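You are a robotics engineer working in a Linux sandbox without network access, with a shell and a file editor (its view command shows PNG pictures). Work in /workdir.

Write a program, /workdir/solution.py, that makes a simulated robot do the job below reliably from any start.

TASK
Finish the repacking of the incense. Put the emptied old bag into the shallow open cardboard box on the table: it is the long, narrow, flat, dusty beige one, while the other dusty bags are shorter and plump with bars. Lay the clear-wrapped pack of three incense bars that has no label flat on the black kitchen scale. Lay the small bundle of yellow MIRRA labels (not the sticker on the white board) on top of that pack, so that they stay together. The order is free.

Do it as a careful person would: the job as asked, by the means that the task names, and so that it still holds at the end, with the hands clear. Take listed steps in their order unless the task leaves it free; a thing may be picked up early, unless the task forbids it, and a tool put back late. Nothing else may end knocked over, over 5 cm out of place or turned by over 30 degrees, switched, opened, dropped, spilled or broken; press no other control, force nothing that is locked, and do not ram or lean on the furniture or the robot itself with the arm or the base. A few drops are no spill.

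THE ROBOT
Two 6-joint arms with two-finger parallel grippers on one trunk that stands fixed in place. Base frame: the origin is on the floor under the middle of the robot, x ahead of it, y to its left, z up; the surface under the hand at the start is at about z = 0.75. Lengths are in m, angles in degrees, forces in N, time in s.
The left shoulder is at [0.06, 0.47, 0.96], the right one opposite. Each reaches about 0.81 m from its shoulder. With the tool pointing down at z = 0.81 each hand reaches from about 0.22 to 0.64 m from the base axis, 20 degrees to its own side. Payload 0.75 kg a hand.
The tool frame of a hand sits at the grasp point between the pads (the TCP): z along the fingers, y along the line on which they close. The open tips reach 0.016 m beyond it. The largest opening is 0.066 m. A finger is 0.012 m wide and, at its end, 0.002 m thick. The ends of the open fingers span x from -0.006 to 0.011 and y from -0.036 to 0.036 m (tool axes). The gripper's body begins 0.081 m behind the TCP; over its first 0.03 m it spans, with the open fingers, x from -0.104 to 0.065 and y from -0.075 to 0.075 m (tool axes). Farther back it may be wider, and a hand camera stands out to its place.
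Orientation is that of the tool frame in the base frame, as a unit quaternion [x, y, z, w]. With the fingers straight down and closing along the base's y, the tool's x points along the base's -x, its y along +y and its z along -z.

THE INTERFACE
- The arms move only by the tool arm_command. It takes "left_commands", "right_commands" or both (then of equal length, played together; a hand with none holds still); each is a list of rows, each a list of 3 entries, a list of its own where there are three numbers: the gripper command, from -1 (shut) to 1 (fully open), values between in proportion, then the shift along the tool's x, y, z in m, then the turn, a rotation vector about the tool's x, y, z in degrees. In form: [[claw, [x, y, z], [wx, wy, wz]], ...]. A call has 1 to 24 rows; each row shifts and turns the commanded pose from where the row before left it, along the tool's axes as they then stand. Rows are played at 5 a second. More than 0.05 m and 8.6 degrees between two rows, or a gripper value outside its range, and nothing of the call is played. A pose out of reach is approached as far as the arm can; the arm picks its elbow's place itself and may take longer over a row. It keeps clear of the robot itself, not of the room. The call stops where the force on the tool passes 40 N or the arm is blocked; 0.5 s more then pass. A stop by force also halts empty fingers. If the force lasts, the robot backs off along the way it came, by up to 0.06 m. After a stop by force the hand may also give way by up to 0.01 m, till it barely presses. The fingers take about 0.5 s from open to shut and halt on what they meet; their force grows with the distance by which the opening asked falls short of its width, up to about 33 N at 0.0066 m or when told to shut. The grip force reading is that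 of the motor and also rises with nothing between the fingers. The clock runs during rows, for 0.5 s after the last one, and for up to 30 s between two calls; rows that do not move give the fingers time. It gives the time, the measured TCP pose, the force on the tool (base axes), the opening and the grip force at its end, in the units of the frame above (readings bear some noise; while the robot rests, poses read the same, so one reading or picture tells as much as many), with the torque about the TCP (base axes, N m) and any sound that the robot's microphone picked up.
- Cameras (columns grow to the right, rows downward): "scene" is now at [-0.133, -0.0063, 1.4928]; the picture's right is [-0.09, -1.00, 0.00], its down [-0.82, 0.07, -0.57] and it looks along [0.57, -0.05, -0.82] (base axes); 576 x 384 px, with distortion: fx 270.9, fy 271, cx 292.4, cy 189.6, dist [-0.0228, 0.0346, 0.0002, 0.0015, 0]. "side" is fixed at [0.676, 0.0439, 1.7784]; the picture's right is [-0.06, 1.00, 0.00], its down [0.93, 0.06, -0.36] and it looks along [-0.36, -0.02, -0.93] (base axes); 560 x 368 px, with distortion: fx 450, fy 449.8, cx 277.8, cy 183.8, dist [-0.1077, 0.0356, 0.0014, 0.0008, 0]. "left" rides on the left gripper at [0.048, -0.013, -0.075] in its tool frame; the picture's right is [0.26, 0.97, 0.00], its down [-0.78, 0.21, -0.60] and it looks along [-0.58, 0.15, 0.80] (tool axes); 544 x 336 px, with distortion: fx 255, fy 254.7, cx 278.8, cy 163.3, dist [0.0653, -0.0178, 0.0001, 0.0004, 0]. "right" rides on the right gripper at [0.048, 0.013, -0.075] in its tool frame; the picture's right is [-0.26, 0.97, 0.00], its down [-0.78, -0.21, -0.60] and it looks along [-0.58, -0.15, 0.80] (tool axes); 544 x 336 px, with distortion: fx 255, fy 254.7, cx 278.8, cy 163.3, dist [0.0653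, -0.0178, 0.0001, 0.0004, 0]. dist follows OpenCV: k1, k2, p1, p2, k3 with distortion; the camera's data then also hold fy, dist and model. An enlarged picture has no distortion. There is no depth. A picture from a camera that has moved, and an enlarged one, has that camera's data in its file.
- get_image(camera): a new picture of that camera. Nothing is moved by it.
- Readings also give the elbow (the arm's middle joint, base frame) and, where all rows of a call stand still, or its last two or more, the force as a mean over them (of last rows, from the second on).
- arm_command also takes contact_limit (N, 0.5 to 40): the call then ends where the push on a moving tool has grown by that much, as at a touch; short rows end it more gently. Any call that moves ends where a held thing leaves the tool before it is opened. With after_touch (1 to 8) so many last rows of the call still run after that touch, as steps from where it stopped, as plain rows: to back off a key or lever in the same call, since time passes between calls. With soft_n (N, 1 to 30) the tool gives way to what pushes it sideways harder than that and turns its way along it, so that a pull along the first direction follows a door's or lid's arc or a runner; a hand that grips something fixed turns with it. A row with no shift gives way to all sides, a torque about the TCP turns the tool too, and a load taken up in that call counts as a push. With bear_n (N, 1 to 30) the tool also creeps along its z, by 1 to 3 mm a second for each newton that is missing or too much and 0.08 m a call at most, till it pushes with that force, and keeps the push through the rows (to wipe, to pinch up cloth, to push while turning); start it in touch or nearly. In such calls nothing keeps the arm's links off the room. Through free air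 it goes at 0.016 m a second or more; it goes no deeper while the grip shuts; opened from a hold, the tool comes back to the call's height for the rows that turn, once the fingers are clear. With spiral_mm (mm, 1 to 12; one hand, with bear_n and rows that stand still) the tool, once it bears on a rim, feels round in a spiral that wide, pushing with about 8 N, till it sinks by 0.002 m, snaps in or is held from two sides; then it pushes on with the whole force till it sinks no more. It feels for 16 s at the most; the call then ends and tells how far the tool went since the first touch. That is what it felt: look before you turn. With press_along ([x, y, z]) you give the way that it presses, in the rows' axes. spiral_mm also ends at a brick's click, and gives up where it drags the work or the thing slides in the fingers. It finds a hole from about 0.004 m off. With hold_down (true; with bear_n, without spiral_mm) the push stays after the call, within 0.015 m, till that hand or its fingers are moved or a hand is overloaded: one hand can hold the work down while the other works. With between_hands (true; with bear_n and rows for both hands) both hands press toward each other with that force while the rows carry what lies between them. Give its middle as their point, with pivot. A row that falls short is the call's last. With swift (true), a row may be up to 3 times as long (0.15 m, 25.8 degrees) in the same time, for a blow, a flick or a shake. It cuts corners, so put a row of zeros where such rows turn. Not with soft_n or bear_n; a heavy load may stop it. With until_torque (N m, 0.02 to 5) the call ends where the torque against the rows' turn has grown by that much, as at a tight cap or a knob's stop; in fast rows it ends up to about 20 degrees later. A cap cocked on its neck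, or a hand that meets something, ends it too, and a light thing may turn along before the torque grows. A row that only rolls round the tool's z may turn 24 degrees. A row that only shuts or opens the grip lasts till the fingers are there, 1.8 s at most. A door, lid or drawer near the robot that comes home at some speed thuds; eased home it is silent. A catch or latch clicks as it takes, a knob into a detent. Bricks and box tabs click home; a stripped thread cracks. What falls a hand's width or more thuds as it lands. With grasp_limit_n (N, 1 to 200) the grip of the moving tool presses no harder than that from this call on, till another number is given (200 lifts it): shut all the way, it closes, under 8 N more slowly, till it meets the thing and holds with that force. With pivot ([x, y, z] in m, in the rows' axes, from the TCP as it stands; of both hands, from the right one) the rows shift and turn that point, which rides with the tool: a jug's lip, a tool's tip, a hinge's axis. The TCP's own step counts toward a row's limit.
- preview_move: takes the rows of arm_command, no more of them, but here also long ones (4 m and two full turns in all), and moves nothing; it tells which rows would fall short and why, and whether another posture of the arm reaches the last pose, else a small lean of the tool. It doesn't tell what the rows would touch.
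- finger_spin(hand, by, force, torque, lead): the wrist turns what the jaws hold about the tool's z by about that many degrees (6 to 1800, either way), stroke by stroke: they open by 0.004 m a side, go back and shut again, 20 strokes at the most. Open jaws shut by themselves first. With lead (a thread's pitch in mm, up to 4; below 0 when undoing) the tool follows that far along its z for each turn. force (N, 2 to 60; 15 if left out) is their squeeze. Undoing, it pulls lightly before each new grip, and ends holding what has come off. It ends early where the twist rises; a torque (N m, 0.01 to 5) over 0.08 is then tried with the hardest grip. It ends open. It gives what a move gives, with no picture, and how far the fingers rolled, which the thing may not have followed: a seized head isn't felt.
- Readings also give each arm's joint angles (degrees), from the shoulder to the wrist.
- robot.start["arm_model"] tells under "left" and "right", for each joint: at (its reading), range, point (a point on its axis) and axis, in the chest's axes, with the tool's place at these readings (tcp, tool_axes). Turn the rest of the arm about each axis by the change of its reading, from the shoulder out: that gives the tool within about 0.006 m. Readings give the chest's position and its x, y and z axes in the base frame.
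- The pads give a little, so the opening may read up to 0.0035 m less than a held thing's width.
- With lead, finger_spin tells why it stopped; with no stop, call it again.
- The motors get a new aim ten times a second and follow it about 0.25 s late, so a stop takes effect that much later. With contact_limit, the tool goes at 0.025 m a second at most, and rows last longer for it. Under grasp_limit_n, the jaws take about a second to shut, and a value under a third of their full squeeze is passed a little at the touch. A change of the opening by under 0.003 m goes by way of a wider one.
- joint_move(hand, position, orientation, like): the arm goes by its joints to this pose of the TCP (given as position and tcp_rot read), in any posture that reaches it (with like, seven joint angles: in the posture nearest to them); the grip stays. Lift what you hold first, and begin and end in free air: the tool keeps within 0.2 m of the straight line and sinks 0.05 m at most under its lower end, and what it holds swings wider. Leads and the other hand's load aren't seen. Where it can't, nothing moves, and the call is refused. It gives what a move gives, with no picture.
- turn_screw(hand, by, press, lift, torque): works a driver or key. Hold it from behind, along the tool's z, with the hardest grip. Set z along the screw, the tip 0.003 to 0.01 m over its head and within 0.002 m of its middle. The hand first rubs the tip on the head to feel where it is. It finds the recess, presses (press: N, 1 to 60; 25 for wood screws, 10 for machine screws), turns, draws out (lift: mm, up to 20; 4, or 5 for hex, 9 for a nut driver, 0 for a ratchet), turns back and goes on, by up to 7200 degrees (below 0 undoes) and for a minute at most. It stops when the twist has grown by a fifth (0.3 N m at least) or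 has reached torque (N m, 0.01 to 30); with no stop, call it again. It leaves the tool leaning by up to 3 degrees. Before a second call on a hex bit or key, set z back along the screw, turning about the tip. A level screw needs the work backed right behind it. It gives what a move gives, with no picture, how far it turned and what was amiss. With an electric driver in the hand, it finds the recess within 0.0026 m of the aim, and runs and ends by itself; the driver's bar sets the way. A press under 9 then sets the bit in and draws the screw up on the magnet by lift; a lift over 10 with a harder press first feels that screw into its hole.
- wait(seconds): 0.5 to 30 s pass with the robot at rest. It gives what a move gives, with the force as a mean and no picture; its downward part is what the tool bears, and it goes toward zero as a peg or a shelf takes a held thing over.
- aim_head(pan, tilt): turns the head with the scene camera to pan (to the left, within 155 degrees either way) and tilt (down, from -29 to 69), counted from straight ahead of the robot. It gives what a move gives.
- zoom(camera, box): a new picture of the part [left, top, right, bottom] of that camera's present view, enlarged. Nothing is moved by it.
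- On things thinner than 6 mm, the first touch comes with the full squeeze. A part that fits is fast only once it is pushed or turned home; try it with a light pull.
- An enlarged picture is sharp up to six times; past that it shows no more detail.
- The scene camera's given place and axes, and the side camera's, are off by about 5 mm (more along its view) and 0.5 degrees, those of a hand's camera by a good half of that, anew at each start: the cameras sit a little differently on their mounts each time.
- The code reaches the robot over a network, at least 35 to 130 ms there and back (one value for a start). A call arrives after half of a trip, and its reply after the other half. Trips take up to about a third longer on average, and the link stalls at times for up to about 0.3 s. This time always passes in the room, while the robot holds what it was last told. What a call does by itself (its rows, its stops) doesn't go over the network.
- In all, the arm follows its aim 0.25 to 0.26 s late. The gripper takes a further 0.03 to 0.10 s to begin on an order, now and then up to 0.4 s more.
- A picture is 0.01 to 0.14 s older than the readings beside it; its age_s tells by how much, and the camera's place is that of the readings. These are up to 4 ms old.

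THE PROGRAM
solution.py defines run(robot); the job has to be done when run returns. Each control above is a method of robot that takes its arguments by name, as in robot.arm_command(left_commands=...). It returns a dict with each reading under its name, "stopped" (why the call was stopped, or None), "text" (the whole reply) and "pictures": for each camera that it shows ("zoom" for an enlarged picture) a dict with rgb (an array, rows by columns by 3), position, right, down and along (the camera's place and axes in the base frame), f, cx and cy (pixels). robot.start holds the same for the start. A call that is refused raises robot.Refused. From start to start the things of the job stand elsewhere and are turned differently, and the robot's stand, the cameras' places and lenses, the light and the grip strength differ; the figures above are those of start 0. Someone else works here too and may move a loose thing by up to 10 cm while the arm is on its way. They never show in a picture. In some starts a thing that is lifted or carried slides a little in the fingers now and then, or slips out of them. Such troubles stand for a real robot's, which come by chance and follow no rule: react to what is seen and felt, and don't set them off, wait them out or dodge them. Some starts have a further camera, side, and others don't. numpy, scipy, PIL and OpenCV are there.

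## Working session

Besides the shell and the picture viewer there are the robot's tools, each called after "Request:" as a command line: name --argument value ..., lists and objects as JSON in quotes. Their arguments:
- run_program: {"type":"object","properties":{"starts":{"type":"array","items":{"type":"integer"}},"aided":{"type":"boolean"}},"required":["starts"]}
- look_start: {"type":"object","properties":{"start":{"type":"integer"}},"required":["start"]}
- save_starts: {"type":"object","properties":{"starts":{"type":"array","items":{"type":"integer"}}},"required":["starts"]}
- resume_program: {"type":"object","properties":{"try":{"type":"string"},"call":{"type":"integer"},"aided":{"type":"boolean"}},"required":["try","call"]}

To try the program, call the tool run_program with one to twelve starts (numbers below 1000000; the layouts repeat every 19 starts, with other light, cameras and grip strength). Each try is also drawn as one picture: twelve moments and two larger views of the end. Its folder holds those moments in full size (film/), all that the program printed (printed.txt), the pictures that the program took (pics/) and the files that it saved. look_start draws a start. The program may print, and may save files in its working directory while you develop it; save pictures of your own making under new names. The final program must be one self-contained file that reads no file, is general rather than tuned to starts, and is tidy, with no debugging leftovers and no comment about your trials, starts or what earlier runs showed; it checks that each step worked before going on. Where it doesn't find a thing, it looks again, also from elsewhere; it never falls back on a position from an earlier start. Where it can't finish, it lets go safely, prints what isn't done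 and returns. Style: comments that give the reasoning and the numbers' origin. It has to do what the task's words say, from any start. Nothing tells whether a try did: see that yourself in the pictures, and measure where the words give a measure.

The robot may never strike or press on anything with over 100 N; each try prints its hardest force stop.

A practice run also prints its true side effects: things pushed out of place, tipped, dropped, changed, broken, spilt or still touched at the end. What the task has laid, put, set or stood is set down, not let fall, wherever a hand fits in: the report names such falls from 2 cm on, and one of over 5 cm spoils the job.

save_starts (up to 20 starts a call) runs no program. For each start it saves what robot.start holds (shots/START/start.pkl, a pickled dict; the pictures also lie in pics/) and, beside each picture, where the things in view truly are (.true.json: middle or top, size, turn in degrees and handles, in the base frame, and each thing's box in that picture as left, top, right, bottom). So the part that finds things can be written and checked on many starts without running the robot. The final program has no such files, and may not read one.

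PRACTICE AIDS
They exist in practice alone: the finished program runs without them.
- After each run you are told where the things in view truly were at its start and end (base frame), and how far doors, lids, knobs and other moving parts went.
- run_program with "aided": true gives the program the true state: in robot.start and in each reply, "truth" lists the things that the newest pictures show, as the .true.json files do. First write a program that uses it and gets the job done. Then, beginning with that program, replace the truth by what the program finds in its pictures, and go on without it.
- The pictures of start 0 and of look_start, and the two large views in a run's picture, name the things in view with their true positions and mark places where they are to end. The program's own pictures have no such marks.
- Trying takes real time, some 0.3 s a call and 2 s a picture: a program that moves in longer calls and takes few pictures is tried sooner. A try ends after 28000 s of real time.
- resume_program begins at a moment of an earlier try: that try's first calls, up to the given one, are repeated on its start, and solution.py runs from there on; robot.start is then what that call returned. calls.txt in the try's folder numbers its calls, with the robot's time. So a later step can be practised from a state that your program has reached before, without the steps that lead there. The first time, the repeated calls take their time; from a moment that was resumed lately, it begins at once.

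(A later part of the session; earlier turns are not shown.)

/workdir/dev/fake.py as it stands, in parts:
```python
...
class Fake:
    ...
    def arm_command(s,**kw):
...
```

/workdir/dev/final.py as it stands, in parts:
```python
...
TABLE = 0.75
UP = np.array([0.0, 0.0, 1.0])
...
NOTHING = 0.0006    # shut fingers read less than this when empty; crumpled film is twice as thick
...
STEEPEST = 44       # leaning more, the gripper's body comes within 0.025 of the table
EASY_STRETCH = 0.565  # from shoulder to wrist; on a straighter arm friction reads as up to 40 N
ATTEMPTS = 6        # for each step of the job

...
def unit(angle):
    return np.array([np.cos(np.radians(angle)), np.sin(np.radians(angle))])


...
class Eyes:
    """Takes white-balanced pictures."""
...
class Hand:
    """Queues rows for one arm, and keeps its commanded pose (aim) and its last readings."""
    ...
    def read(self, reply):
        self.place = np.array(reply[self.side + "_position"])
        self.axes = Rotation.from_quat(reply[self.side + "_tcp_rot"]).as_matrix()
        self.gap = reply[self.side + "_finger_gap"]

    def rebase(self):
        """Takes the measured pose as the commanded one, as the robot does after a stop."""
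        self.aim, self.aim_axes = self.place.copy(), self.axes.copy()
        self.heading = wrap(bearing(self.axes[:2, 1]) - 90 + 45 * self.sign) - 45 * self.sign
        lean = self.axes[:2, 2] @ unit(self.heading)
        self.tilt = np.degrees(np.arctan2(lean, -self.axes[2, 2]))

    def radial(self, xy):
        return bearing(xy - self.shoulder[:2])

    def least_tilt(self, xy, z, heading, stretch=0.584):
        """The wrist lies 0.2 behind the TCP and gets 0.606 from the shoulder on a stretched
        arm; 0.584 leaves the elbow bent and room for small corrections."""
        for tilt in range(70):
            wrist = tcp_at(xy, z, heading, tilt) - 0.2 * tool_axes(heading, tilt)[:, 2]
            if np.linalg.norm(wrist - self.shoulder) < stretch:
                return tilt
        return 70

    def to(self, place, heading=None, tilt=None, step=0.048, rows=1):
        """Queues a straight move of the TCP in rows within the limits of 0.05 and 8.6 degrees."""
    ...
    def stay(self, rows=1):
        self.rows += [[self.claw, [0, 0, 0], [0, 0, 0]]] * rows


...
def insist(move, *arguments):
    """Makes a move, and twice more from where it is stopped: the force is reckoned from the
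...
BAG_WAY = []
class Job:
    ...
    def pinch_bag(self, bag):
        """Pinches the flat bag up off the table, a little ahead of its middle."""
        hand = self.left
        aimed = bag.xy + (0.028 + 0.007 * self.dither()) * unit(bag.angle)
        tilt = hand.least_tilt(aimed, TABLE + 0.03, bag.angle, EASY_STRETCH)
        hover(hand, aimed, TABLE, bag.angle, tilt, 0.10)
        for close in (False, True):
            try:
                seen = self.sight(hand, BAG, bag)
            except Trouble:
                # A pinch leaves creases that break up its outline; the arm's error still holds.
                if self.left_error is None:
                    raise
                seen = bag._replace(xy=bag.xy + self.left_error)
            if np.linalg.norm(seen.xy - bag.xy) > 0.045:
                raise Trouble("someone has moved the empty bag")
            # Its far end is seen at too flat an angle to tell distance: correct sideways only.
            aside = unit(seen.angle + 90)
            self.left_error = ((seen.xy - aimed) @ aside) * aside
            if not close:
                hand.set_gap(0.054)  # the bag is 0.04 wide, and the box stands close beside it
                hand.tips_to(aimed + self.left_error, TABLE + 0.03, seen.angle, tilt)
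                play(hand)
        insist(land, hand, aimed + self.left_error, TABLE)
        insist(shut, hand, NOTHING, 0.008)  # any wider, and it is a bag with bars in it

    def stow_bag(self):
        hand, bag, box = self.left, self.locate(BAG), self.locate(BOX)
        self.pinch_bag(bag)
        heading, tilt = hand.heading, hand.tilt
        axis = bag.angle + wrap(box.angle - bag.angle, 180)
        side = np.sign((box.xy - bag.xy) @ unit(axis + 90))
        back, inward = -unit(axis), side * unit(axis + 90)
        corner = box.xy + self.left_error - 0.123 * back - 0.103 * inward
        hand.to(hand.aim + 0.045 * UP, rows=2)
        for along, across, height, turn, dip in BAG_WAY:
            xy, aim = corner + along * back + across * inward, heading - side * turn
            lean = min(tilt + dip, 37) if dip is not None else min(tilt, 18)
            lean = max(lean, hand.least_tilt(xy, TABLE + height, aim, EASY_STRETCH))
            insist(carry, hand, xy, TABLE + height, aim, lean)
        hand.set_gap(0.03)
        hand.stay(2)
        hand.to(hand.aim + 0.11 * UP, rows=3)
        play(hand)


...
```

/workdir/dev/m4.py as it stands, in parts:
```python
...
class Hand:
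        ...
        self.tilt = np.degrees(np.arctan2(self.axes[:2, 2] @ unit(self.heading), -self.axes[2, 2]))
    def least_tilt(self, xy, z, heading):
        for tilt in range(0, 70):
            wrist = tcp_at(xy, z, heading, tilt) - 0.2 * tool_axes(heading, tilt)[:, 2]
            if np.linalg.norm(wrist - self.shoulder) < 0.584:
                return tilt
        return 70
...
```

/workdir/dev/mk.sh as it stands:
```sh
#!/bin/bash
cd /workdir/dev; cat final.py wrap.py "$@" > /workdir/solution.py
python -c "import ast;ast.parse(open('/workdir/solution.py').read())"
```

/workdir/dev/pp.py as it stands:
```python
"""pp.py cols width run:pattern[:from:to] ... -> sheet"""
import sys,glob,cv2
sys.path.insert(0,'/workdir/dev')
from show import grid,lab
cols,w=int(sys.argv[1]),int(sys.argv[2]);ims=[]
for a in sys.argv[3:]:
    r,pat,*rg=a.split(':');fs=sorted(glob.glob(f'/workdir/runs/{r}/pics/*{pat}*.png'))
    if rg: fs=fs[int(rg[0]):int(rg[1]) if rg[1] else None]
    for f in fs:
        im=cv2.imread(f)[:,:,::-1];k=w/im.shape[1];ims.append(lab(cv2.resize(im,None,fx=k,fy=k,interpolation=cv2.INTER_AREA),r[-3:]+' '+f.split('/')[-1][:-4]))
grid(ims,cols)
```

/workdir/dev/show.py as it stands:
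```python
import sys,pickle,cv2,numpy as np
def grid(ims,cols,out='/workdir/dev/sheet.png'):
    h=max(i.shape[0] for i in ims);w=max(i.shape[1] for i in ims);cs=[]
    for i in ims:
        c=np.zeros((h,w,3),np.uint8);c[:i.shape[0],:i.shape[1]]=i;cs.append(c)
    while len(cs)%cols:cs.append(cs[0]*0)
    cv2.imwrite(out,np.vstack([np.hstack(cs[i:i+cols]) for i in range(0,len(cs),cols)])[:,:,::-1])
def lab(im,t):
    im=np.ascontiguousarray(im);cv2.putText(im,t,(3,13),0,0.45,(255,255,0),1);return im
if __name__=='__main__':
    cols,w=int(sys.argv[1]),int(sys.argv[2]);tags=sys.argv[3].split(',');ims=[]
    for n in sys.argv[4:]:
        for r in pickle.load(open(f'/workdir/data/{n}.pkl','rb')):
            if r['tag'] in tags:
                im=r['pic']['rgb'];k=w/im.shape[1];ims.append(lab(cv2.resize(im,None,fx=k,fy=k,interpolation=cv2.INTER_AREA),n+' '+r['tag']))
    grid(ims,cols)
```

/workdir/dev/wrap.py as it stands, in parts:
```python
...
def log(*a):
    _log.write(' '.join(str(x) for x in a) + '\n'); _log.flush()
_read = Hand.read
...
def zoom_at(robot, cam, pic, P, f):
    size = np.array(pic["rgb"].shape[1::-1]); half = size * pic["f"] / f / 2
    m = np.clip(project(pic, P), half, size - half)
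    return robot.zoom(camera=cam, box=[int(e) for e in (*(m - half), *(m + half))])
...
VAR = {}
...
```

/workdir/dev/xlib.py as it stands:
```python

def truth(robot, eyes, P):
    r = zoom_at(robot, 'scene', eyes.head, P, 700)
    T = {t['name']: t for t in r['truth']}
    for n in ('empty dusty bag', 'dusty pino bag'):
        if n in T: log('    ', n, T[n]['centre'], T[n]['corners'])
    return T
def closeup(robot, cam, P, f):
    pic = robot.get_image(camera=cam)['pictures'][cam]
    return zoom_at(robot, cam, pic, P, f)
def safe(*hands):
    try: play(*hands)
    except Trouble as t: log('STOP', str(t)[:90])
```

Request:
resume_program --try "029_start130" --call 13 --aided true

```text
start 130: the program ran to its end; ended at 20 s after 21 calls; force stops 3, the hardest at 40 N; side effects: old bag is still touched; picture: runs/030_start130/film.png
truly, at the start (base frame, m): empty dusty bag middle [0.554, 0.067, 0.756]; order box top [0.468, 0.226, 0.756], turned -89.0 degrees; unlabelled incense pack middle [0.438, -0.093, 0.756], turned -106.0 degrees; kitchen scale pan top [0.518, -0.3, 0.768], turned -90.0 degrees; bundle of mirra labels middle [0.63, -0.118, 0.755], turned -166.0 degrees; tape strip middle [0.3, 0.086, 0.75], turned -96.0 degrees; kitchen scale tare button middle [0.414, -0.355, 0.769], slid to -0.0 (shut 0.0, open 0.002); open order box middle [0.468, 0.226, 0.787], turned -89.0 degrees; kitchen scale middle [0.5, -0.3, 0.759], turned -90.0 degrees; label slip middle [0.529, 0.065, 0.751], its own corners [[0.505, 0.074, 0.751], [0.506, 0.053, 0.751], [0.554, 0.057, 0.751], [0.552, 0.078, 0.751]], 100% lying open; packing tape roll middle [0.437, -0.471, 0.774], turned -90.0 degrees; sealed bundle of cellophane bags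 middle [0.454, 0.421, 0.752], its own corners [[0.344, 0.518, 0.753], [0.311, 0.456, 0.753], [0.564, 0.325, 0.752], [0.597, 0.387, 0.753]], 100% lying open; new cellophane bag middle [0.449, 0.427, 0.755]
truly, at the end (base frame, m): empty dusty bag middle [0.548, 0.072, 0.758]; order box top [0.467, 0.23, 0.756], turned -88.0 degrees; unlabelled incense pack middle [0.438, -0.093, 0.756], turned -106.0 degrees; kitchen scale pan top [0.518, -0.3, 0.768], turned -90.0 degrees; bundle of mirra labels middle [0.63, -0.118, 0.755], turned -166.0 degrees; label slip middle [0.517, 0.07, 0.756], its own corners [[0.493, 0.08, 0.752], [0.494, 0.059, 0.752], [0.541, 0.061, 0.76], [0.541, 0.082, 0.759]], 100% lying open; pino incense bar middle [0.731, 0.056, 0.756], turned -83.0 degrees; pino incense bar middle [0.734, 0.041, 0.756], turned -83.0 degrees; dusty pino bag middle [0.745, 0.05, 0.757]; open order box middle [0.467, 0.229, 0.787], turned -88.0 degrees; pino label slip middle [0.789, 0.054, 0.762], its own corners [[0.764, 0.069, 0.762], [0.766, 0.035, 0.762], [0.814, 0.039, 0.762], [0.811, 0.072, 0.762]], 100% lying open; rosa incense bar middle [0.837, 0.014, 0.756], turned -84.0 degrees; canela incense bar middle [0.84, 0.123, 0.756], turned -79.0 degrees; canela incense bar middle [0.845, 0.11, 0.756], turned -79.0 degrees; rosa incense bar middle [0.841, 0.0, 0.756], turned -84.0 degrees; dusty canela bag middle [0.855, 0.119, 0.757]
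truly, parts that move: kitchen scale tare button slides from 0 (shut) to 2 (open) mm: -0 at the start, -0 to -0 on the way, -0 at the end
```

```bash
cd /workdir/dev; cat ../runs/030_start130/log.txt | cut -c1-260; ls ../runs/030_start130/pics; python pp.py 3 560 030_start130:zoom 030_start130:left
```

```text
0 [0.5734, 0.062, 0.7733] [-1.1, 2.3, 2.4] [0.51, 0.59, 0.6] [47.2, 64.0, 0.0, 47.1, -39.6, 51.6, 73.5] 0.0017 stopped in row 1 (left hand): the force on the tool passed its limit a
l t=13.5 p=[0.5734 0.062  0.7733] err=[ 0.   0.  -7.9] h=6 a=38 F=[-1.1, 2.3, 2.4] gap=0.0017 stopped in row 1 (left hand): the force on the tool passed its limit at 40 N (the readings are from after the 
1 [0.5731, 0.0632, 0.7735] [16.7, -16.4, -4.6] [0.62, 0.17, 0.42] [47.2, 63.8, 0.0, 47.5, -39.8, 51.6, 73.6] 0.0017 
2 [0.5715, 0.0637, 0.7734] [20.6, -23.0, -9.5] [-0.01, -0.14, -0.07] [47.2, 63.5, 0.0, 47.9, -39.3, 51.7, 73.2] 0.0017 
3 [0.571, 0.064, 0.7735] [20.6, -22.6, -13.9] [0.65, -0.26, 0.19] [47.2, 63.4, 0.0, 48.0, -39.2, 51.7, 73.2] 0.0017 
4 [0.571, 0.0641, 0.7743] [-1.5, 0.6, -0.7] [-0.16, 0.12, -0.02] [47.2, 63.3, 0.0, 48.1, -39.2, 51.8, 73.0] 0.0017 stopped in row 1 (left hand): the force on the tool passed its limit a
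l t=16.9 p=[0.571  0.0641 0.7743] err=[ -2.4   2.1 -31. ] h=6 a=38 F=[-1.5, 0.6, -0.7] gap=0.0017 stopped in row 1 (left hand): the force on the tool passed its limit at 40 N (the readings are from after the 
5 [0.5703, 0.0644, 0.7733] [24.6, -31.9, -4.9] [0.98, 0.48, 0.87] [47.2, 63.2, 0.0, 48.2, -38.8, 51.8, 72.9] 0.0017 
6 [0.5705, 0.0644, 0.7736] [-1.5, 2.9, 0.4] [0.15, 0.21, 0.24] [47.2, 63.2, 0.0, 48.3, -38.9, 51.8, 72.9] 0.0017 stopped in row 1 (left hand): the force on the tool passed its limit a
l t=18.6 p=[0.5705 0.0644 0.7736] err=[ -0.5   0.3 -16.7] h=6 a=38 F=[-1.5, 2.9, 0.4] gap=0.0017 stopped in row 1 (left hand): the force on the tool passed its limit at 40 N (the readings are from after the 
7 [0.5689, 0.0655, 0.7733] [19.4, -20.9, -4.8] [0.27, 0.25, 0.26] [47.1, 62.6, 0.0, 49.3, -38.7, 51.3, 73.1] 0.0017 
016_scene.json
016_scene.png
017_zoom.json
017_zoom.png
018_left.json
018_left.png
019_side.json
019_side.png
020_zoom.json
020_zoom.png
025_zoom.json
025_zoom.png
026_left.json
026_left.png
027_side.json
027_side.png
028_zoom.json
028_zoom.png
034_zoom.json
034_zoom.png
035_left.json
035_left.png
036_side.json
036_side.png
037_zoom.json
037_zoom.png
```

View /workdir/dev/sheet.png

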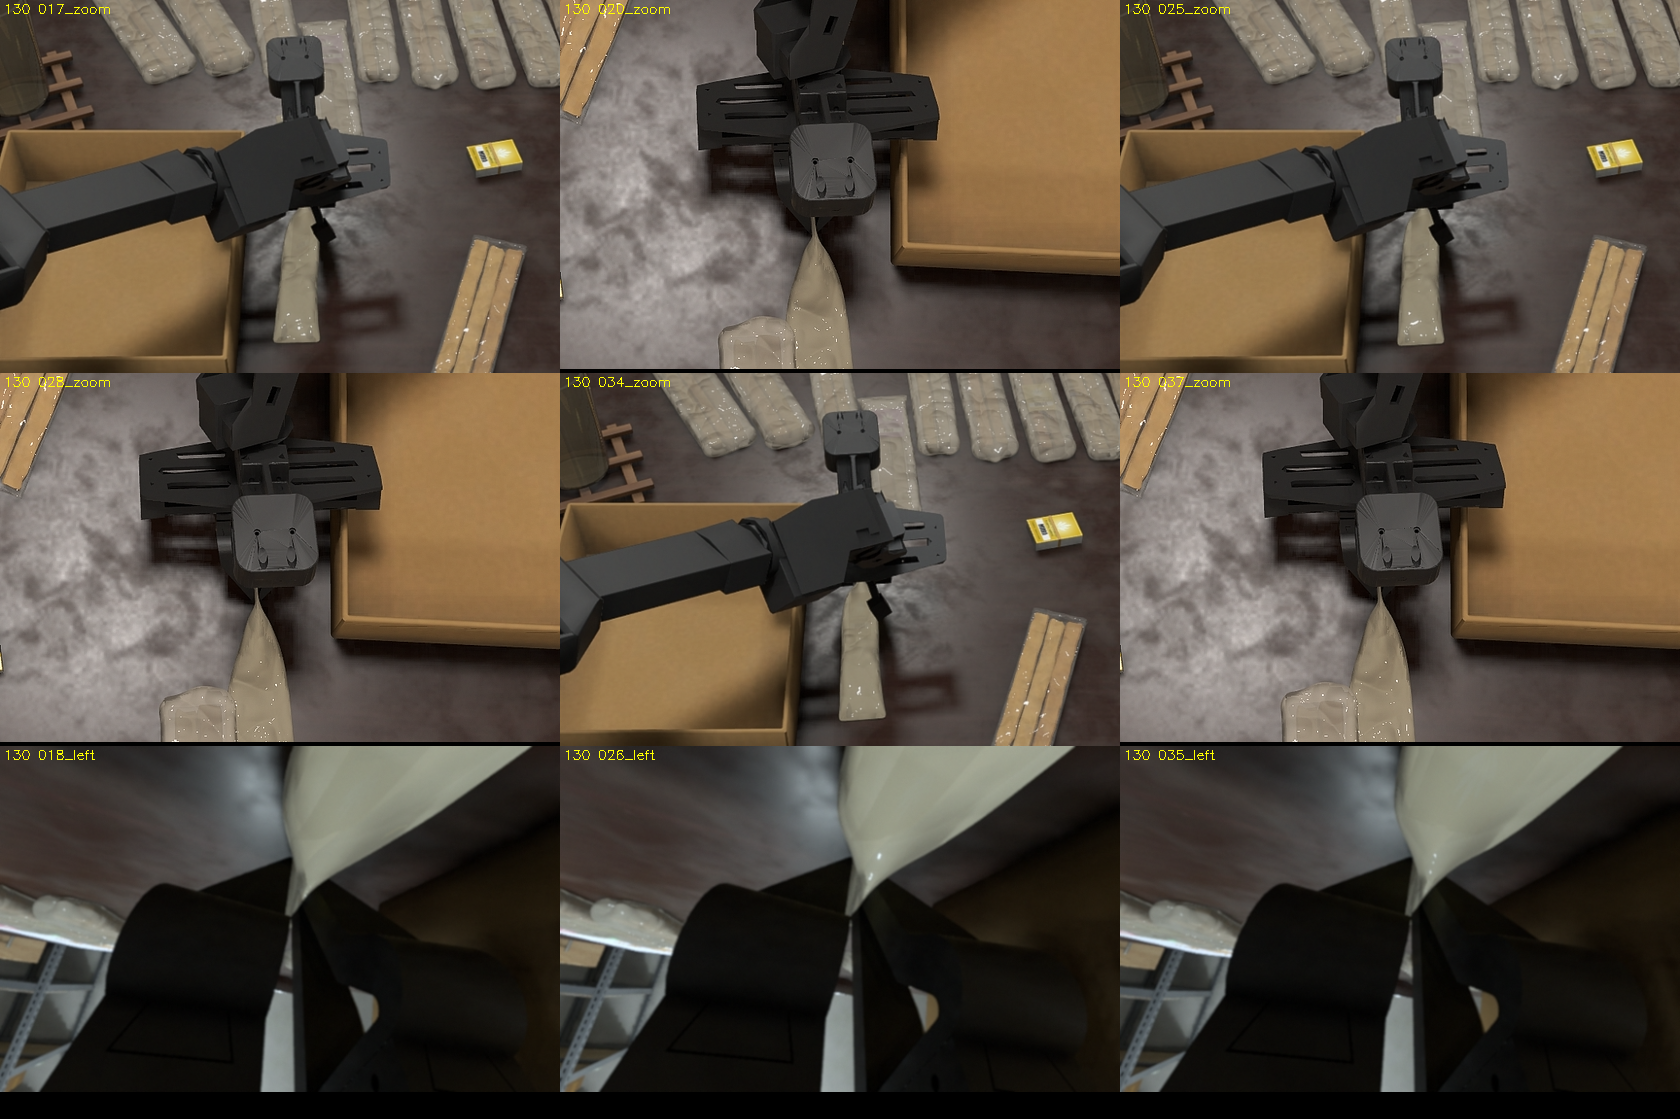

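```bash
cd /workdir/dev; cat > x4.py <<'EOF'

def run(robot):
    L = Hand(robot, 'left'); L.claw = -1
    def go(tag, **k):
        r = robot.arm_command(left_commands=L.rows, **k); L.rows = []
        log(tag, r['left_position'], (1000*(np.array(r['left_position'])-L.aim)).round(0), r['left_contact_force'], r['left_torque'], r['left_joint angles'][1:6:2], r['left_finger_gap'], (r['stopped'] or '')[:80])
        _read(L, r)
        if r['stopped']: L.rebase()
    out = np.append(unit(L.radial(L.place[:2])), 0)
    for k in range(8):
        L.to(L.aim + 0.008 * UP + 0.003 * out); go('upout%d' % k)
        if L.place[2] > 0.79: break
    for k in range(2):
        L.to(L.aim + 0.03 * UP); go('up')
EOF
./mk.sh xlib.py x4.py
```

```text
(no output)
```

Request:
resume_program --try "029_start130" --call 13

```text
start 130: the program ran to its end; ended at 22 s after 10 calls; force stops 9, the hardest at 53 N; side effects: old bag is still touched; picture: runs/031_start130/film.png
truly, at the start (base frame, m): empty dusty bag middle [0.554, 0.067, 0.756]; order box top [0.468, 0.226, 0.756], turned -89.0 degrees; unlabelled incense pack middle [0.438, -0.093, 0.756], turned -106.0 degrees; kitchen scale pan top [0.518, -0.3, 0.768], turned -90.0 degrees; bundle of mirra labels middle [0.63, -0.118, 0.755], turned -166.0 degrees; tape strip middle [0.3, 0.086, 0.75], turned -96.0 degrees; kitchen scale tare button middle [0.414, -0.355, 0.769], slid to -0.0 (shut 0.0, open 0.002); open order box middle [0.468, 0.226, 0.787], turned -89.0 degrees; kitchen scale middle [0.5, -0.3, 0.759], turned -90.0 degrees; label slip middle [0.529, 0.065, 0.751], its own corners [[0.505, 0.074, 0.751], [0.506, 0.053, 0.751], [0.554, 0.057, 0.751], [0.552, 0.078, 0.751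]], 100% lying open; packing tape roll middle [0.437, -0.471, 0.774], turned -90.0 degrees; sealed bundle of cellophane bags middle [0.454, 0.421, 0.752], its own corners [[0.344, 0.518, 0.753], [0.311, 0.456, 0.753], [0.564, 0.325, 0.752], [0.597, 0.387, 0.753]], 100% lying open; new cellophane bag middle [0.449, 0.427, 0.755]
truly, at the end (base frame, m): empty dusty bag middle [0.553, 0.071, 0.759]; order box top [0.467, 0.23, 0.756], turned -88.0 degrees; unlabelled incense pack middle [0.438, -0.093, 0.756], turned -106.0 degrees; kitchen scale pan top [0.518, -0.3, 0.768], turned -90.0 degrees; bundle of mirra labels middle [0.63, -0.118, 0.755], turned -166.0 degrees; label slip middle [0.524, 0.07, 0.759], its own corners [[0.5, 0.078, 0.753], [0.5, 0.06, 0.762], [0.547, 0.06, 0.765], [0.548, 0.079, 0.755]], 100% lying open; pino incense bar middle [0.734, 0.056, 0.756], turned -82.0 degrees; pino incense bar middle [0.738, 0.041, 0.756], turned -83.0 degrees; dusty pino bag middle [0.749, 0.05, 0.757]; open order box middle [0.467, 0.229, 0.787], turned -88.0 degrees; pino label slip middle [0.791, 0.055, 0.762], its own corners [[0.765, 0.069, 0.763], [0.768, 0.036, 0.762], [0.816, 0.04, 0.762], [0.813, 0.074, 0.762]], 100% lying open; rosa incense bar middle [0.837, 0.014, 0.756], turned -84.0 degrees; canela incense bar middle [0.84, 0.123, 0.756], turned -79.0 degrees; canela incense bar middle [0.845, 0.11, 0.756], turned -79.0 degrees; rosa incense bar middle [0.841, 0.0, 0.756], turned -84.0 degrees; dusty rosa bag middle [0.852, 0.008, 0.757]
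truly, parts that move: kitchen scale tare button slides from 0 (shut) to 2 (open) mm: -0 at the start, -0 to -0 on the way, -0 at the end
```

```bash
cd /workdir/dev; cat ../runs/031_start130/log.txt | cut -c1-260
```

```text
upout0 [0.5733, 0.0628, 0.7738] [-2.  3. -7.] [-13.8, 22.1, 0.6] [-1.27, -0.5, -0.82] [64.0, 46.6, 52.2] 0.0017 
upout1 [0.5728, 0.0637, 0.7735] [ -5.   5. -16.] [-6.1, 2.8, 1.4] [-0.35, 0.18, 0.01] [64.0, 46.4, 52.6] 0.0017 stopped in row 1 (left hand): the force on the tool passed its limit at 53 N (th
upout2 [0.5741, 0.0641, 0.7745] [-1.  2. -7.] [5.1, -7.8, 0.9] [-0.11, 0.09, -0.01] [64.0, 46.4, 52.6] 0.0017 stopped in row 1 (left hand): the force on the tool passed its limit at 40 N (th
upout3 [0.5741, 0.0642, 0.7745] [-2.  2. -8.] [6.7, -10.9, -1.5] [1.09, 0.29, 0.64] [64.0, 46.3, 52.6] 0.0017 stopped in row 1 (left hand): the force on the tool passed its limit at 40 N (th
upout4 [0.5741, 0.0642, 0.7745] [-2.  2. -8.] [6.9, -10.7, -1.3] [1.0, 0.34, 0.64] [64.0, 46.3, 52.6] 0.0017 stopped in row 1 (left hand): the force on the tool passed its limit at 40 N (th
upout5 [0.5741, 0.0642, 0.7745] [-2.  2. -8.] [6.4, -11.8, -0.4] [1.11, 0.44, 0.72] [64.0, 46.3, 52.6] 0.0017 stopped in row 1 (left hand): the force on the tool passed its limit at 40 N (th
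upout6 [0.5741, 0.0642, 0.7745] [-2.  2. -8.] [8.4, -12.6, 0.1] [1.19, 0.45, 0.81] [64.0, 46.3, 52.6] 0.0017 stopped in row 1 (left hand): the force on the tool passed its limit at 40 N (th
upout7 [0.5741, 0.0642, 0.7745] [-2.  2. -8.] [7.7, -13.4, -0.8] [1.13, 0.42, 0.71] [64.0, 46.3, 52.6] 0.0017 stopped in row 1 (left hand): the force on the tool passed its limit at 40 N (th
up [0.574, 0.0642, 0.7745] [ -0.   0. -30.] [9.8, -10.3, 0.1] [0.61, 0.5, 0.61] [64.0, 46.3, 52.6] 0.0017 stopped in row 1 (left hand): the force on the tool passed its limit at 40 N (th
up [0.574, 0.0642, 0.7745] [  0.   0. -30.] [9.8, -10.7, -0.2] [0.66, 0.51, 0.64] [64.0, 46.3, 52.6] 0.0017 stopped in row 1 (left hand): the force on the tool passed its limit at 40 N (th
```

```bash
cd /workdir/dev; cat > x4.py <<'EOF'

def run(robot):
    L = Hand(robot, 'left'); L.claw = -1
    def go(tag, **k):
        r = robot.arm_command(left_commands=L.rows, **k); L.rows = []
        log(tag, r['left_position'], (1000*(np.array(r['left_position'])-L.aim)).round(0), r['left_contact_force'], r['left_torque'], r['left_finger_gap'], r['left_grasp_force'], (r['stopped'] or '')[:80])
        _read(L, r)
        if r['stopped']: L.rebase()
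    for k in range(5):
        r = robot.wait(seconds=0.5); log('wait', r['left_contact_force'])
        r = robot.get_image(camera='left') if 0 else r
    L.stay(); go('stay')
    L.stay(); go('stay')
    L.stay(2); go('limit', grasp_limit_n=8)
    L.stay(); go('stay')
    L.stay(); go('stay')
    for k in range(8):
        L.to(L.aim + 0.008 * UP); go('up%d' % k)
        if L.place[2] > 0.79: break
    for k in range(3):
        L.to(L.aim + 0.03 * UP); go('up')
EOF
./mk.sh xlib.py x4.py
```

```text
(no output)
```

Request:
resume_program --try "029_start130" --call 13

```text
start 130: the program ran to its end; ended at 30 s after 21 calls; force stops 2, the hardest at 40 N; side effects: old bag is still touched; picture: runs/032_start130/film.png
truly, at the start (base frame, m): empty dusty bag middle [0.554, 0.067, 0.756]; order box top [0.468, 0.226, 0.756], turned -89.0 degrees; unlabelled incense pack middle [0.438, -0.093, 0.756], turned -106.0 degrees; kitchen scale pan top [0.518, -0.3, 0.768], turned -90.0 degrees; bundle of mirra labels middle [0.63, -0.118, 0.755], turned -166.0 degrees; tape strip middle [0.3, 0.086, 0.75], turned -96.0 degrees; kitchen scale tare button middle [0.414, -0.355, 0.769], slid to -0.0 (shut 0.0, open 0.002); open order box middle [0.468, 0.226, 0.787], turned -89.0 degrees; kitchen scale middle [0.5, -0.3, 0.759], turned -90.0 degrees; label slip middle [0.529, 0.065, 0.751], its own corners [[0.505, 0.074, 0.751], [0.506, 0.053, 0.751], [0.554, 0.057, 0.751], [0.552, 0.078, 0.751]], 100% lying open; packing tape roll middle [0.437, -0.471, 0.774], turned -90.0 degrees; sealed bundle of cellophane bags middle [0.454, 0.421, 0.752], its own corners [[0.344, 0.518, 0.753], [0.311, 0.456, 0.753], [0.564, 0.325, 0.752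], [0.597, 0.387, 0.753]], 100% lying open; new cellophane bag middle [0.449, 0.427, 0.755]
truly, at the end (base frame, m): empty dusty bag middle [0.542, 0.071, 0.773]; order box top [0.466, 0.23, 0.756], turned -88.0 degrees; unlabelled incense pack middle [0.438, -0.093, 0.756], turned -106.0 degrees; kitchen scale pan top [0.518, -0.3, 0.768], turned -90.0 degrees; bundle of mirra labels middle [0.63, -0.118, 0.755], turned -166.0 degrees; label slip middle [0.513, 0.07, 0.778], its own corners [[0.49, 0.082, 0.774], [0.489, 0.061, 0.775], [0.536, 0.059, 0.781], [0.537, 0.08, 0.781]], 100% lying open; pino incense bar middle [0.718, 0.057, 0.756], turned -84.0 degrees; pino incense bar middle [0.721, 0.043, 0.756], turned -84.0 degrees; dusty pino bag middle [0.735, 0.051, 0.758]; open order box middle [0.466, 0.23, 0.787], turned -88.0 degrees; pino label slip middle [0.788, 0.054, 0.762], its own corners [[0.762, 0.069, 0.763], [0.765, 0.036, 0.762], [0.813, 0.039, 0.762], [0.81, 0.073, 0.762]], 100% lying open; rosa incense bar middle [0.837, 0.014, 0.756], turned -84.0 degrees; canela incense bar middle [0.84, 0.123, 0.756], turned -79.0 degrees; canela incense bar middle [0.845, 0.11, 0.756], turned -79.0 degrees; rosa incense bar middle [0.841, 0.0, 0.756], turned -84.0 degrees; canela incense bar middle [0.832, -0.045, 0.758], turned -83.0 degrees
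truly, parts that move: kitchen scale tare button slides from 0 (shut) to 2 (open) mm: -0 at the start, -0 to -0 on the way, -0 at the end
```

```bash
cd /workdir/dev; cat ../runs/032_start130/log.txt | cut -c1-260
```

```text
wait [9.5, -9.4, 0.3]
wait [9.3, -10.5, 0.6]
wait [9.1, -10.9, -0.7]
wait [9.1, -10.1, -0.8]
wait [8.8, -10.4, -0.4]
stay [0.5733, 0.0622, 0.7733] [-0.  0.  0.] [7.7, -8.3, -0.9] [-0.02, -0.03, -0.27] 0.0017 32.3 
stay [0.5733, 0.0623, 0.7733] [-0.  0.  0.] [6.9, -8.5, -0.2] [-0.03, -0.04, -0.24] 0.0017 32.1 
limit [0.5731, 0.0628, 0.7731] [-0.  1. -0.] [-2.8, 4.5, 1.4] [0.0, 0.11, -0.32] 0.0019 10.9 
stay [0.573, 0.0629, 0.7731] [-0.  1. -0.] [-2.3, 3.4, 1.2] [-0.05, 0.05, -0.35] 0.0019 10.1 
stay [0.5729, 0.0629, 0.7732] [-1.  1.  0.] [-2.2, 2.6, 0.4] [-0.08, -0.03, -0.34] 0.0019 10.4 
up0 [0.5719, 0.0633, 0.7734] [-2.  1. -8.] [17.5, -22.0, -4.4] [0.41, 0.21, 0.13] 0.0019 10.3 
up1 [0.5691, 0.0633, 0.7732] [ -4.   1. -16.] [18.8, -21.1, -8.7] [-0.2, -0.21, -0.22] 0.0019 10.0 
up2 [0.5682, 0.064, 0.7741] [ -5.   2. -23.] [21.5, -24.1, -11.7] [-0.42, -0.31, -0.33] 0.0019 9.8 
up3 [0.5677, 0.0642, 0.7762] [ -6.   2. -29.] [23.0, -23.8, -15.8] [-0.56, -0.37, -0.37] 0.0019 10.0 
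up4 [0.5669, 0.0643, 0.7776] [ -7.   2. -36.] [20.7, -21.6, -19.0] [-0.87, -0.61, -0.58] 0.0019 9.9 
up5 [0.5661, 0.0644, 0.7806] [ -7.   2. -41.] [14.2, -16.1, -19.8] [-1.01, -0.58, -0.62] 0.0019 10.0 
up6 [0.5659, 0.0645, 0.7829] [ -8.   3. -46.] [21.1, -19.9, -24.0] [-1.26, -0.78, -0.82] 0.0019 10.5 
up7 [0.5655, 0.0645, 0.7844] [ -8.   3. -53.] [18.0, -15.3, -27.1] [-1.76, -0.96, -1.03] 0.0019 10.1 
up [0.5668, 0.0647, 0.7867] [ -7.   3. -81.] [8.7, -6.1, -1.9] [0.25, 0.21, 0.25] 0.0019 10.2 stopped in row 1 (left hand): the force on the tool passed its limit at 40 N (th
up [0.5639, 0.0648, 0.7895] [ -3.   0. -27.] [-15.9, 18.7, 3.4] [-0.29, -0.17, -0.19] 0.0019 10.2 stopped in row 1 (left hand): the force on the tool passed its limit at 40 N (th
up [0.5615, 0.0647, 0.7972] [ -2.  -0. -22.] [19.3, -21.3, -8.7] [-0.3, -0.23, -0.26] 0.0019 10.3 
```

```bash
cd /workdir/dev; python pp.py 5 380 029_start128:zoom:3:8 029_start125:zoom:3:8 029_start126:zoom:3:8 && grep "^l" ../runs/029_start128/log.txt | cut -c1-130 | tail -9; echo;  grep "^l" ../runs/029_start125/log.txt | cut -c1-130 | tail -9; echo; cut -c1-130 ../runs/029_start120/log.txt | head -16
```

```text
l t=15.5 p=[0.5287 0.0758 0.767 ] err=[-0.   1.7 -1.4] h=7 a=22 F=[-4.8, 4.9, -0.6] gap=0.0017 
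l t=17.0 p=[0.5295 0.0871 0.8462] err=[ -0.9   0.  -12.8] h=7 a=22 F=[19.6, -19.2, -4.1] gap=0.0017 
l t=18.3 p=[0.5286 0.1341 0.9316] err=[ -0.6   1.  -12.4] h=-8 a=22 F=[19.7, -15.4, 0.8] gap=0.0017 
l t=19.6 p=[0.5115 0.184  0.937 ] err=[-1.8  0.1 -7. ] h=-28 a=22 F=[16.5, -11.6, 0.8] gap=0.0017 
l t=20.8 p=[0.4507 0.2233 0.9418] err=[ 1.5 -1.4 -2.6] h=-33 a=37 F=[12.3, -8.8, -1.8] gap=0.0017 
l t=22.1 p=[0.4161 0.2469 0.89  ] err=[ 2.4 -2.1  0.6] h=-35 a=37 F=[9.2, -5.3, -0.4] gap=0.0017 
l t=23.3 p=[0.4118 0.2519 0.8415] err=[-0.8  1.1  7.9] h=-31 a=18 F=[-10.2, 6.7, 1.4] gap=0.0017 
l t=24.4 p=[0.3738 0.2668 0.8077] err=[ 7.1 -1.8  9.1] h=-8 a=18 F=[4.2, -2.8, 6.2] gap=0.0017 
l t=27.5 p=[0.3623 0.2716 0.9011] err=[-4.4  3.  -7.5] h=-8 a=18 F=[0.1, 1.3, -9.1] gap=0.0297 

l t=13.1 p=[0.5209 0.0779 0.7677] err=[-2.5 -1.7 -0.6] h=8 a=21 F=[-1.4, 0.3, 2.0] gap=0.0018 
l t=14.5 p=[0.5318 0.0842 0.8349] err=[ -6.4   1.4 -24.3] h=8 a=26 F=[-1.2, 1.6, -7.9] gap=0.0018 
l t=15.9 p=[0.5458 0.104  0.9207] err=[ -2.7  -0.  -23.4] h=-7 a=25 F=[-0.8, 1.1, -9.8] gap=0.0018 
l t=17.2 p=[0.5494 0.1834 0.927 ] err=[ -0.5  -1.6 -16.9] h=-27 a=21 F=[21.3, -12.0, 0.9] gap=0.0018 
l t=18.9 p=[0.4426 0.2223 0.937 ] err=[ 1.1 -0.2 -7.4] h=-32 a=37 F=[13.2, -6.8, -2.1] gap=0.0018 
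l t=20.3 p=[0.4055 0.251  0.8856] err=[-1.1 -1.8 -3.8] h=-34 a=37 F=[10.6, -7.3, -2.1] gap=0.0018 
l t=21.5 p=[0.4042 0.2538 0.8377] err=[-1.5 -1.   4.1] h=-30 a=18 F=[-10.6, 7.4, 0.7] gap=0.0018 
l t=22.7 p=[0.3644 0.2698 0.8053] err=[ 4.  -4.   6.7] h=-7 a=18 F=[2.1, -2.0, 6.4] gap=0.0018 
l t=25.4 p=[0.3568 0.2741 0.8996] err=[-3.6  0.3 -9. ] h=-7 a=18 F=[-0.4, -0.6, -9.0] gap=0.0296 

cwd /workdir/runs/029_start120
variant {'name': 'L1'}
   see box n=3 [0.412 0.226] 0 0.750 0.75
   stretch 0.0
   see empty bag n=3 [0.4949 0.0678] 6 0.750 0.38
l t=7.6 p=[0.4828 0.0665 0.8727] err=[-3.7 -0.5  3.8] h=6 a=21 F=[-14.0, 14.8, 0.3] gap=0.066 
   sight empty bag [0.4966 0.056 ] 8 0.750 0.31 0.31 0.30
l t=8.8 p=[0.5182 0.0579 0.8032] err=[-2.7 -1.5  4.3] h=8 a=21 F=[-17.7, 17.0, 1.6] gap=0.0541 
   sight empty bag [0.496  0.0599] 7 0.750 0.35 0.35 0.33
l t=10.3 p=[0.5228 0.0602 0.7692] err=[-0.2 -4.1  9.3] h=8 a=21 F=[-5.1, 3.5, 8.8] gap=0.0534 
l t=11.2 p=[0.5236 0.0592 0.7693] err=[ 0.6 -5.1 14.4] h=8 a=21 F=[-4.1, 2.6, 10.4] gap=0.0532 
   borne at 0.4
l t=17.0 p=[0.5213 0.0597 0.7687] err=[-1.7 -4.6 -1.6] h=8 a=21 F=[8.9, -10.3, 0.3] gap=0.002 
l t=18.4 p=[0.5158 0.071  0.8406] err=[ -0.9   1.  -18.5] h=8 a=24 F=[18.6, -18.9, -5.6] gap=0.002 
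l t=19.8 p=[0.5171 0.1132 0.9279] err=[ -0.4  -2.8 -16. ] h=-7 a=21 F=[15.5, -15.2, -0.9] gap=0.002 
l t=21.2 p=[0.502  0.1654 0.9307] err=[ -0.9  -1.7 -13.2] h=-27 a=21 F=[14.4, -12.0, -0.7] gap=0.0019 
```

View /workdir/dev/sheet.png

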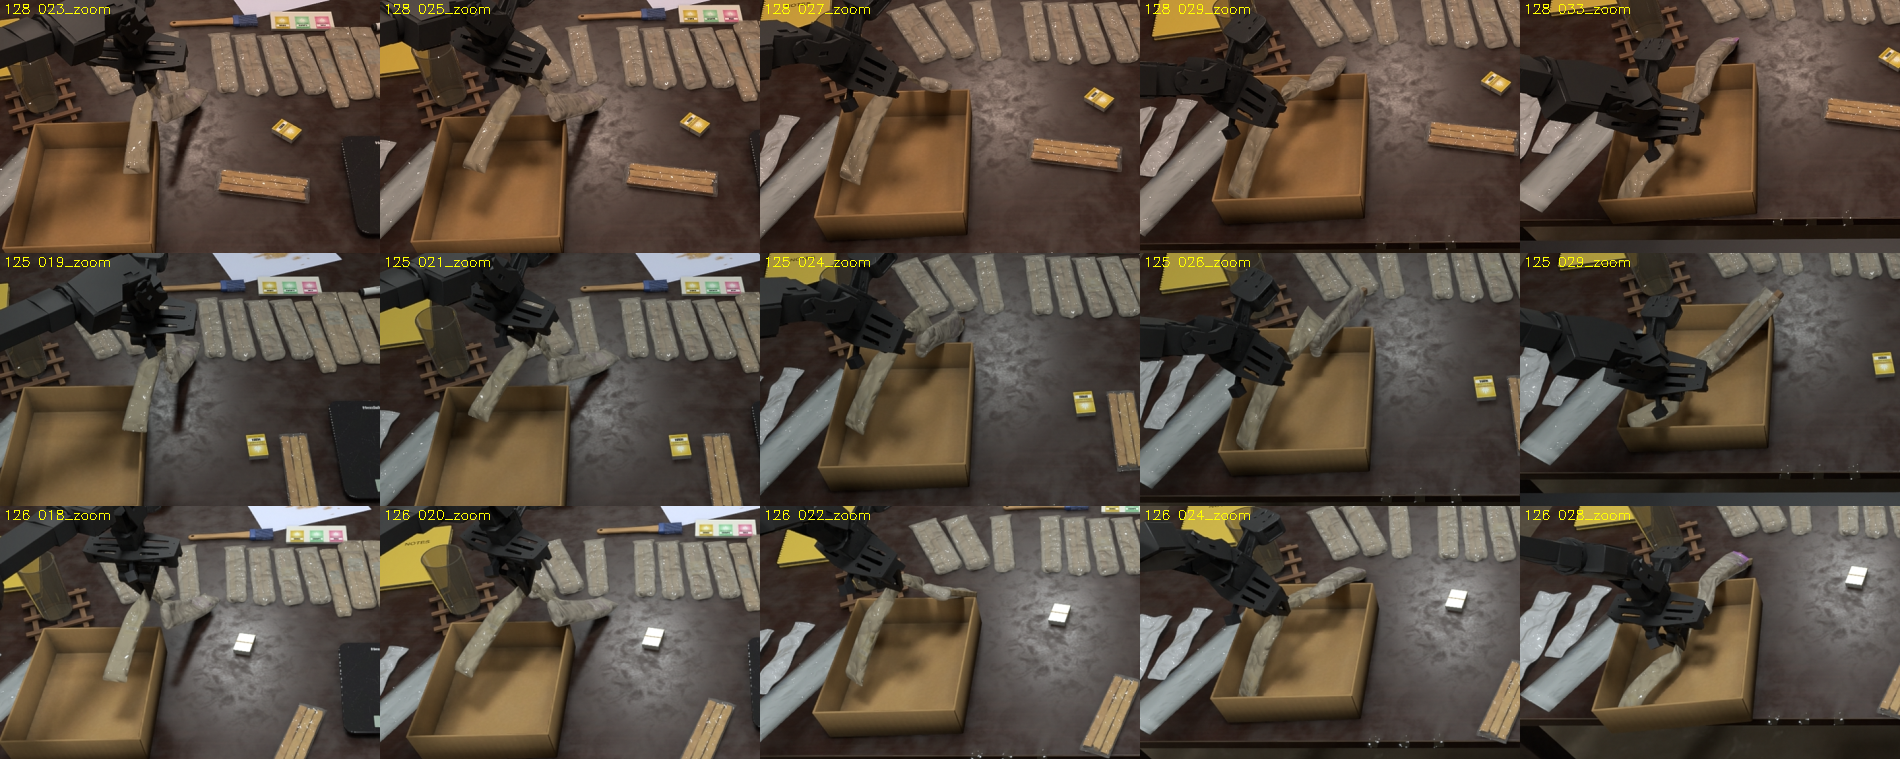

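```bash
cd /workdir/dev; cut -c1-130 ../runs/029_start120/log.txt | sed -n 16,40p; python pp.py 6 300 029_start120:zoom:3:9 029_start111:zoom:3:9 029_start123:zoom:3:9
```

```text
l t=21.2 p=[0.502  0.1654 0.9307] err=[ -0.9  -1.7 -13.2] h=-27 a=21 F=[14.4, -12.0, -0.7] gap=0.0019 
l t=22.5 p=[0.4393 0.2081 0.9375] err=[-0.1 -1.5 -6.9] h=-32 a=37 F=[9.5, -9.4, -3.0] gap=0.0019 
l t=23.9 p=[0.4037 0.2336 0.8861] err=[-0.9 -1.2 -3.3] h=-34 a=37 F=[9.5, -8.5, -4.1] gap=0.0019 
l t=25.2 p=[0.4026 0.2368 0.8387] err=[-1.1 -0.   5.1] h=-30 a=18 F=[-8.4, 6.2, 1.2] gap=0.0019 
l t=26.5 p=[0.3623 0.2527 0.8055] err=[ 3.9 -3.2  6.9] h=-7 a=18 F=[2.0, -0.9, 5.0] gap=0.002 
l t=28.9 p=[0.3556 0.258  0.9006] err=[-2.8  2.1 -8. ] h=-7 a=18 F=[1.0, 1.4, -7.9] gap=0.0301 
   see box n=3 [0.4099 0.2299] 2 0.750 0.46
   stretch 0.193
   see empty bag n=3 [0.3819 0.2586] -48 0.750 0.20
l t=33.9 p=[0.4045 0.2355 0.8737] err=[ 2.2 -0.4  7.7] h=-48 a=0 F=[2.0, -0.2, 4.2] gap=0.0658 
   sight empty bag [0.4075 0.2555] -61 0.750 0.14 0.14 0.13
l t=35.2 p=[0.415  0.2378 0.803 ] err=[ 0.4 -4.9  7. ] h=-61 a=0 F=[3.1, -3.0, 4.8] gap=0.0537 
   sight empty bag [0.4056 0.2645] -69 0.750 0.14 0.15 0.14
l t=36.8 p=[0.4185 0.2397 0.773 ] err=[ 3.8 -5.8 16. ] h=-61 a=0 F=[-3.6, 1.0, 20.6] gap=0.0536 
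l t=37.6 p=[0.42   0.2384 0.7724] err=[ 5.3 -7.1 20.4] h=-61 a=0 F=[-7.1, 4.1, 27.1] gap=0.0535 
   borne at 6.4
l t=39.2 p=[0.4154 0.2424 0.7741] err=[ 0.7 -3.1  0.7] h=-61 a=0 F=[5.0, -4.5, -0.7] gap=0.0002 
PRINT Trouble in putting the empty bag into the box: the fingers closed to 0.0002, which is not the thing's width
l t=40.9 p=[0.4085 0.2465 0.807 ] err=[ -6.2   1.  -11.4] h=-61 a=0 F=[-2.0, 0.1, -8.4] gap=0.0159 
   see box n=3 [0.412 0.228] 2 0.750 0.61
   stretch 0.094
PRINT Not done: putting the empty bag into the box.
```

View /workdir/dev/sheet.png

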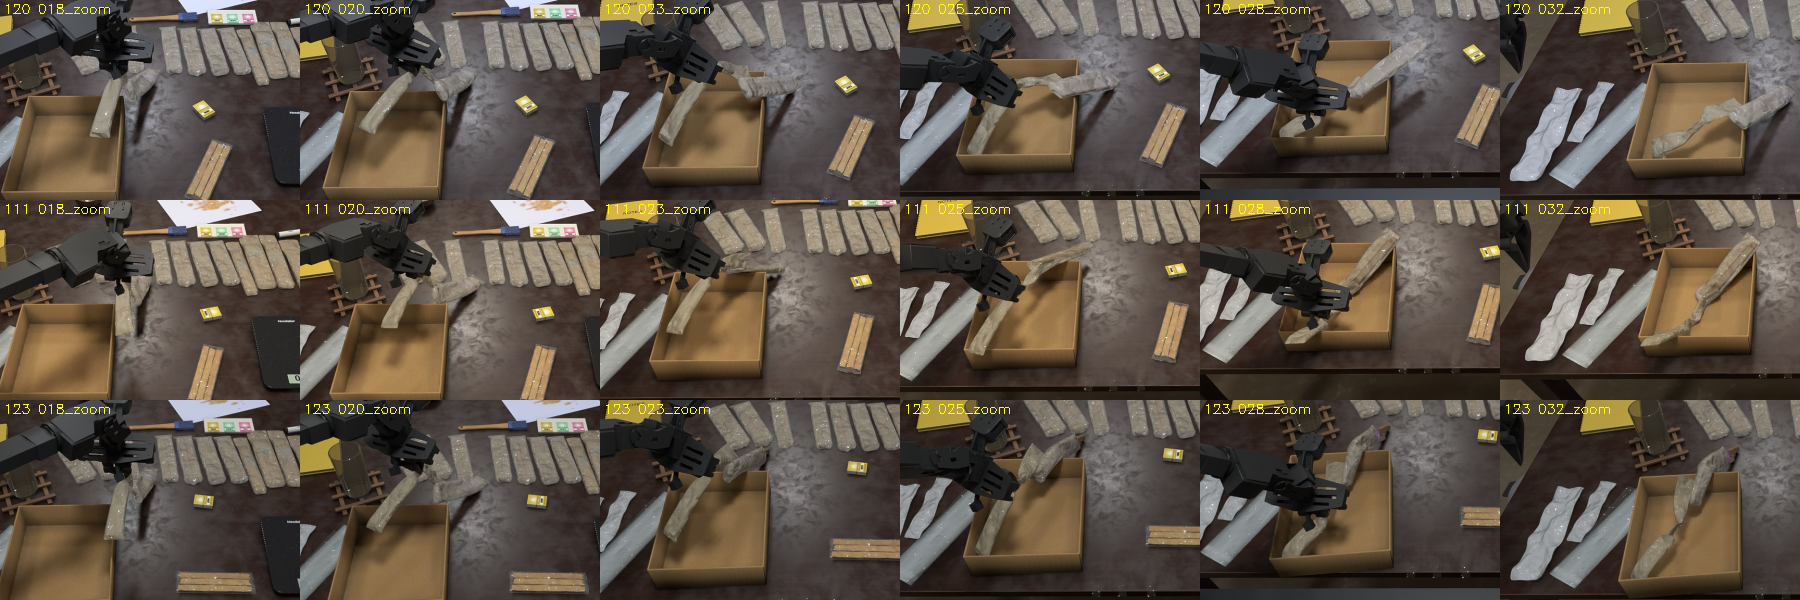

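```bash
cd /workdir/dev; python - <<'EOF'
s=open('final.py').read()
s=s.replace("tilt = hand.least_tilt(aimed, TABLE + 0.03, bag.angle, EASY_STRETCH)","tilt = hand.least_tilt(aimed, TABLE + 0.03, bag.angle)")
s=s.replace("hand.least_tilt(xy, TABLE + height, aim, EASY_STRETCH))","hand.least_tilt(xy, TABLE + height, aim))")
s=s.replace("def least_tilt(self, xy, z, heading, stretch=0.584):","def least_tilt(self, xy, z, heading):").replace("< stretch:","< 0.584:")
s=s.replace("EASY_STRETCH = 0.565  # from shoulder to wrist; on a straighter arm friction reads as up to 40 N\n","")
s=s.replace('''        insist(shut, hand, NOTHING, 0.008)''','''        hand.to(hand.aim + 0.007 * UP)  # less than friction holds: it only takes the load off
        insist(shut, hand, NOTHING, 0.008)''')
open('final.py','w').write(s)
EOF
cat > var.py <<'EOF'

def path(H, k):
    return [(-0.016,-0.05,0.09,0,0),(-0.035,-0.03,H,15,0),(-0.03,0.05,H,35,0),(0.06,0.07,H,40,18)] + k
WAYS = dict(
 M1=path(0.175, [(0.115,0.11,0.125,42,18),(0.13,0.115,0.065,35,None),(0.18,0.135,0.03,5,None)]),
 M2=path(0.165, [(0.11,0.09,0.135,30,18),(0.16,0.11,0.10,10,10),(0.185,0.125,0.03,0,None)]))
Job.pack_is_on_scale = Job.labels_are_on_pack = lambda self: True
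ATTEMPTS = 1
def setup(robot):
    k = int(os.getcwd().split('start')[-1])
    VAR['name'] = list(WAYS)[k % len(WAYS)]; log('variant', VAR)
    BAG_WAY[:] = WAYS[VAR['name']]
    T0.update({t['name']: t for t in robot.start.get('truth', [])})
T0 = {}
_carry = carry
def carry(hand, xy, z, heading, tilt):
    _carry(hand, xy, z, heading, tilt)
    if len(HEAD) < 3: HEAD.append(0); return
    r = zoom_at(hand.robot, 'scene', HEAD[0], [T0['open order box']['centre'][0] + 0.1, T0['open order box']['centre'][1] - 0.05, 0.8], 750)
    T = {t['name']: t for t in r['truth']}
    u = unit; b = np.array(T0['open order box']['centre'][:2]); a = T0['open order box']['yaw'] + 90
    def f(p):
        q = np.array(p[:2]) - b; return '(%d,%d,%d)' % (123 - 1000 * q @ u(a), 103 + 1000 * q @ u(a + 90), 1000 * p[2] - 750)
    e = T.get('empty dusty bag'); cs = e and np.array(sorted(e['corners'], key=lambda c: -c[0]))
    log('WP', 'box', 'open order box' in T and (1000 * (np.array(T['open order box']['centre'][:2]) - b)).round(), 'pino', 'dusty pino bag' in T and f(T['dusty pino bag']['centre']), 'far', e and f(cs[:2].mean(0)), 'tail', e and f(cs[2:].mean(0)))
HEAD = []
_ei = Eyes.__init__
def _e(self, robot): _ei(self, robot); HEAD.append(self.head)
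Eyes.__init__ = _e
EOF
./mk.sh var.py
```

```text
(no output)
```

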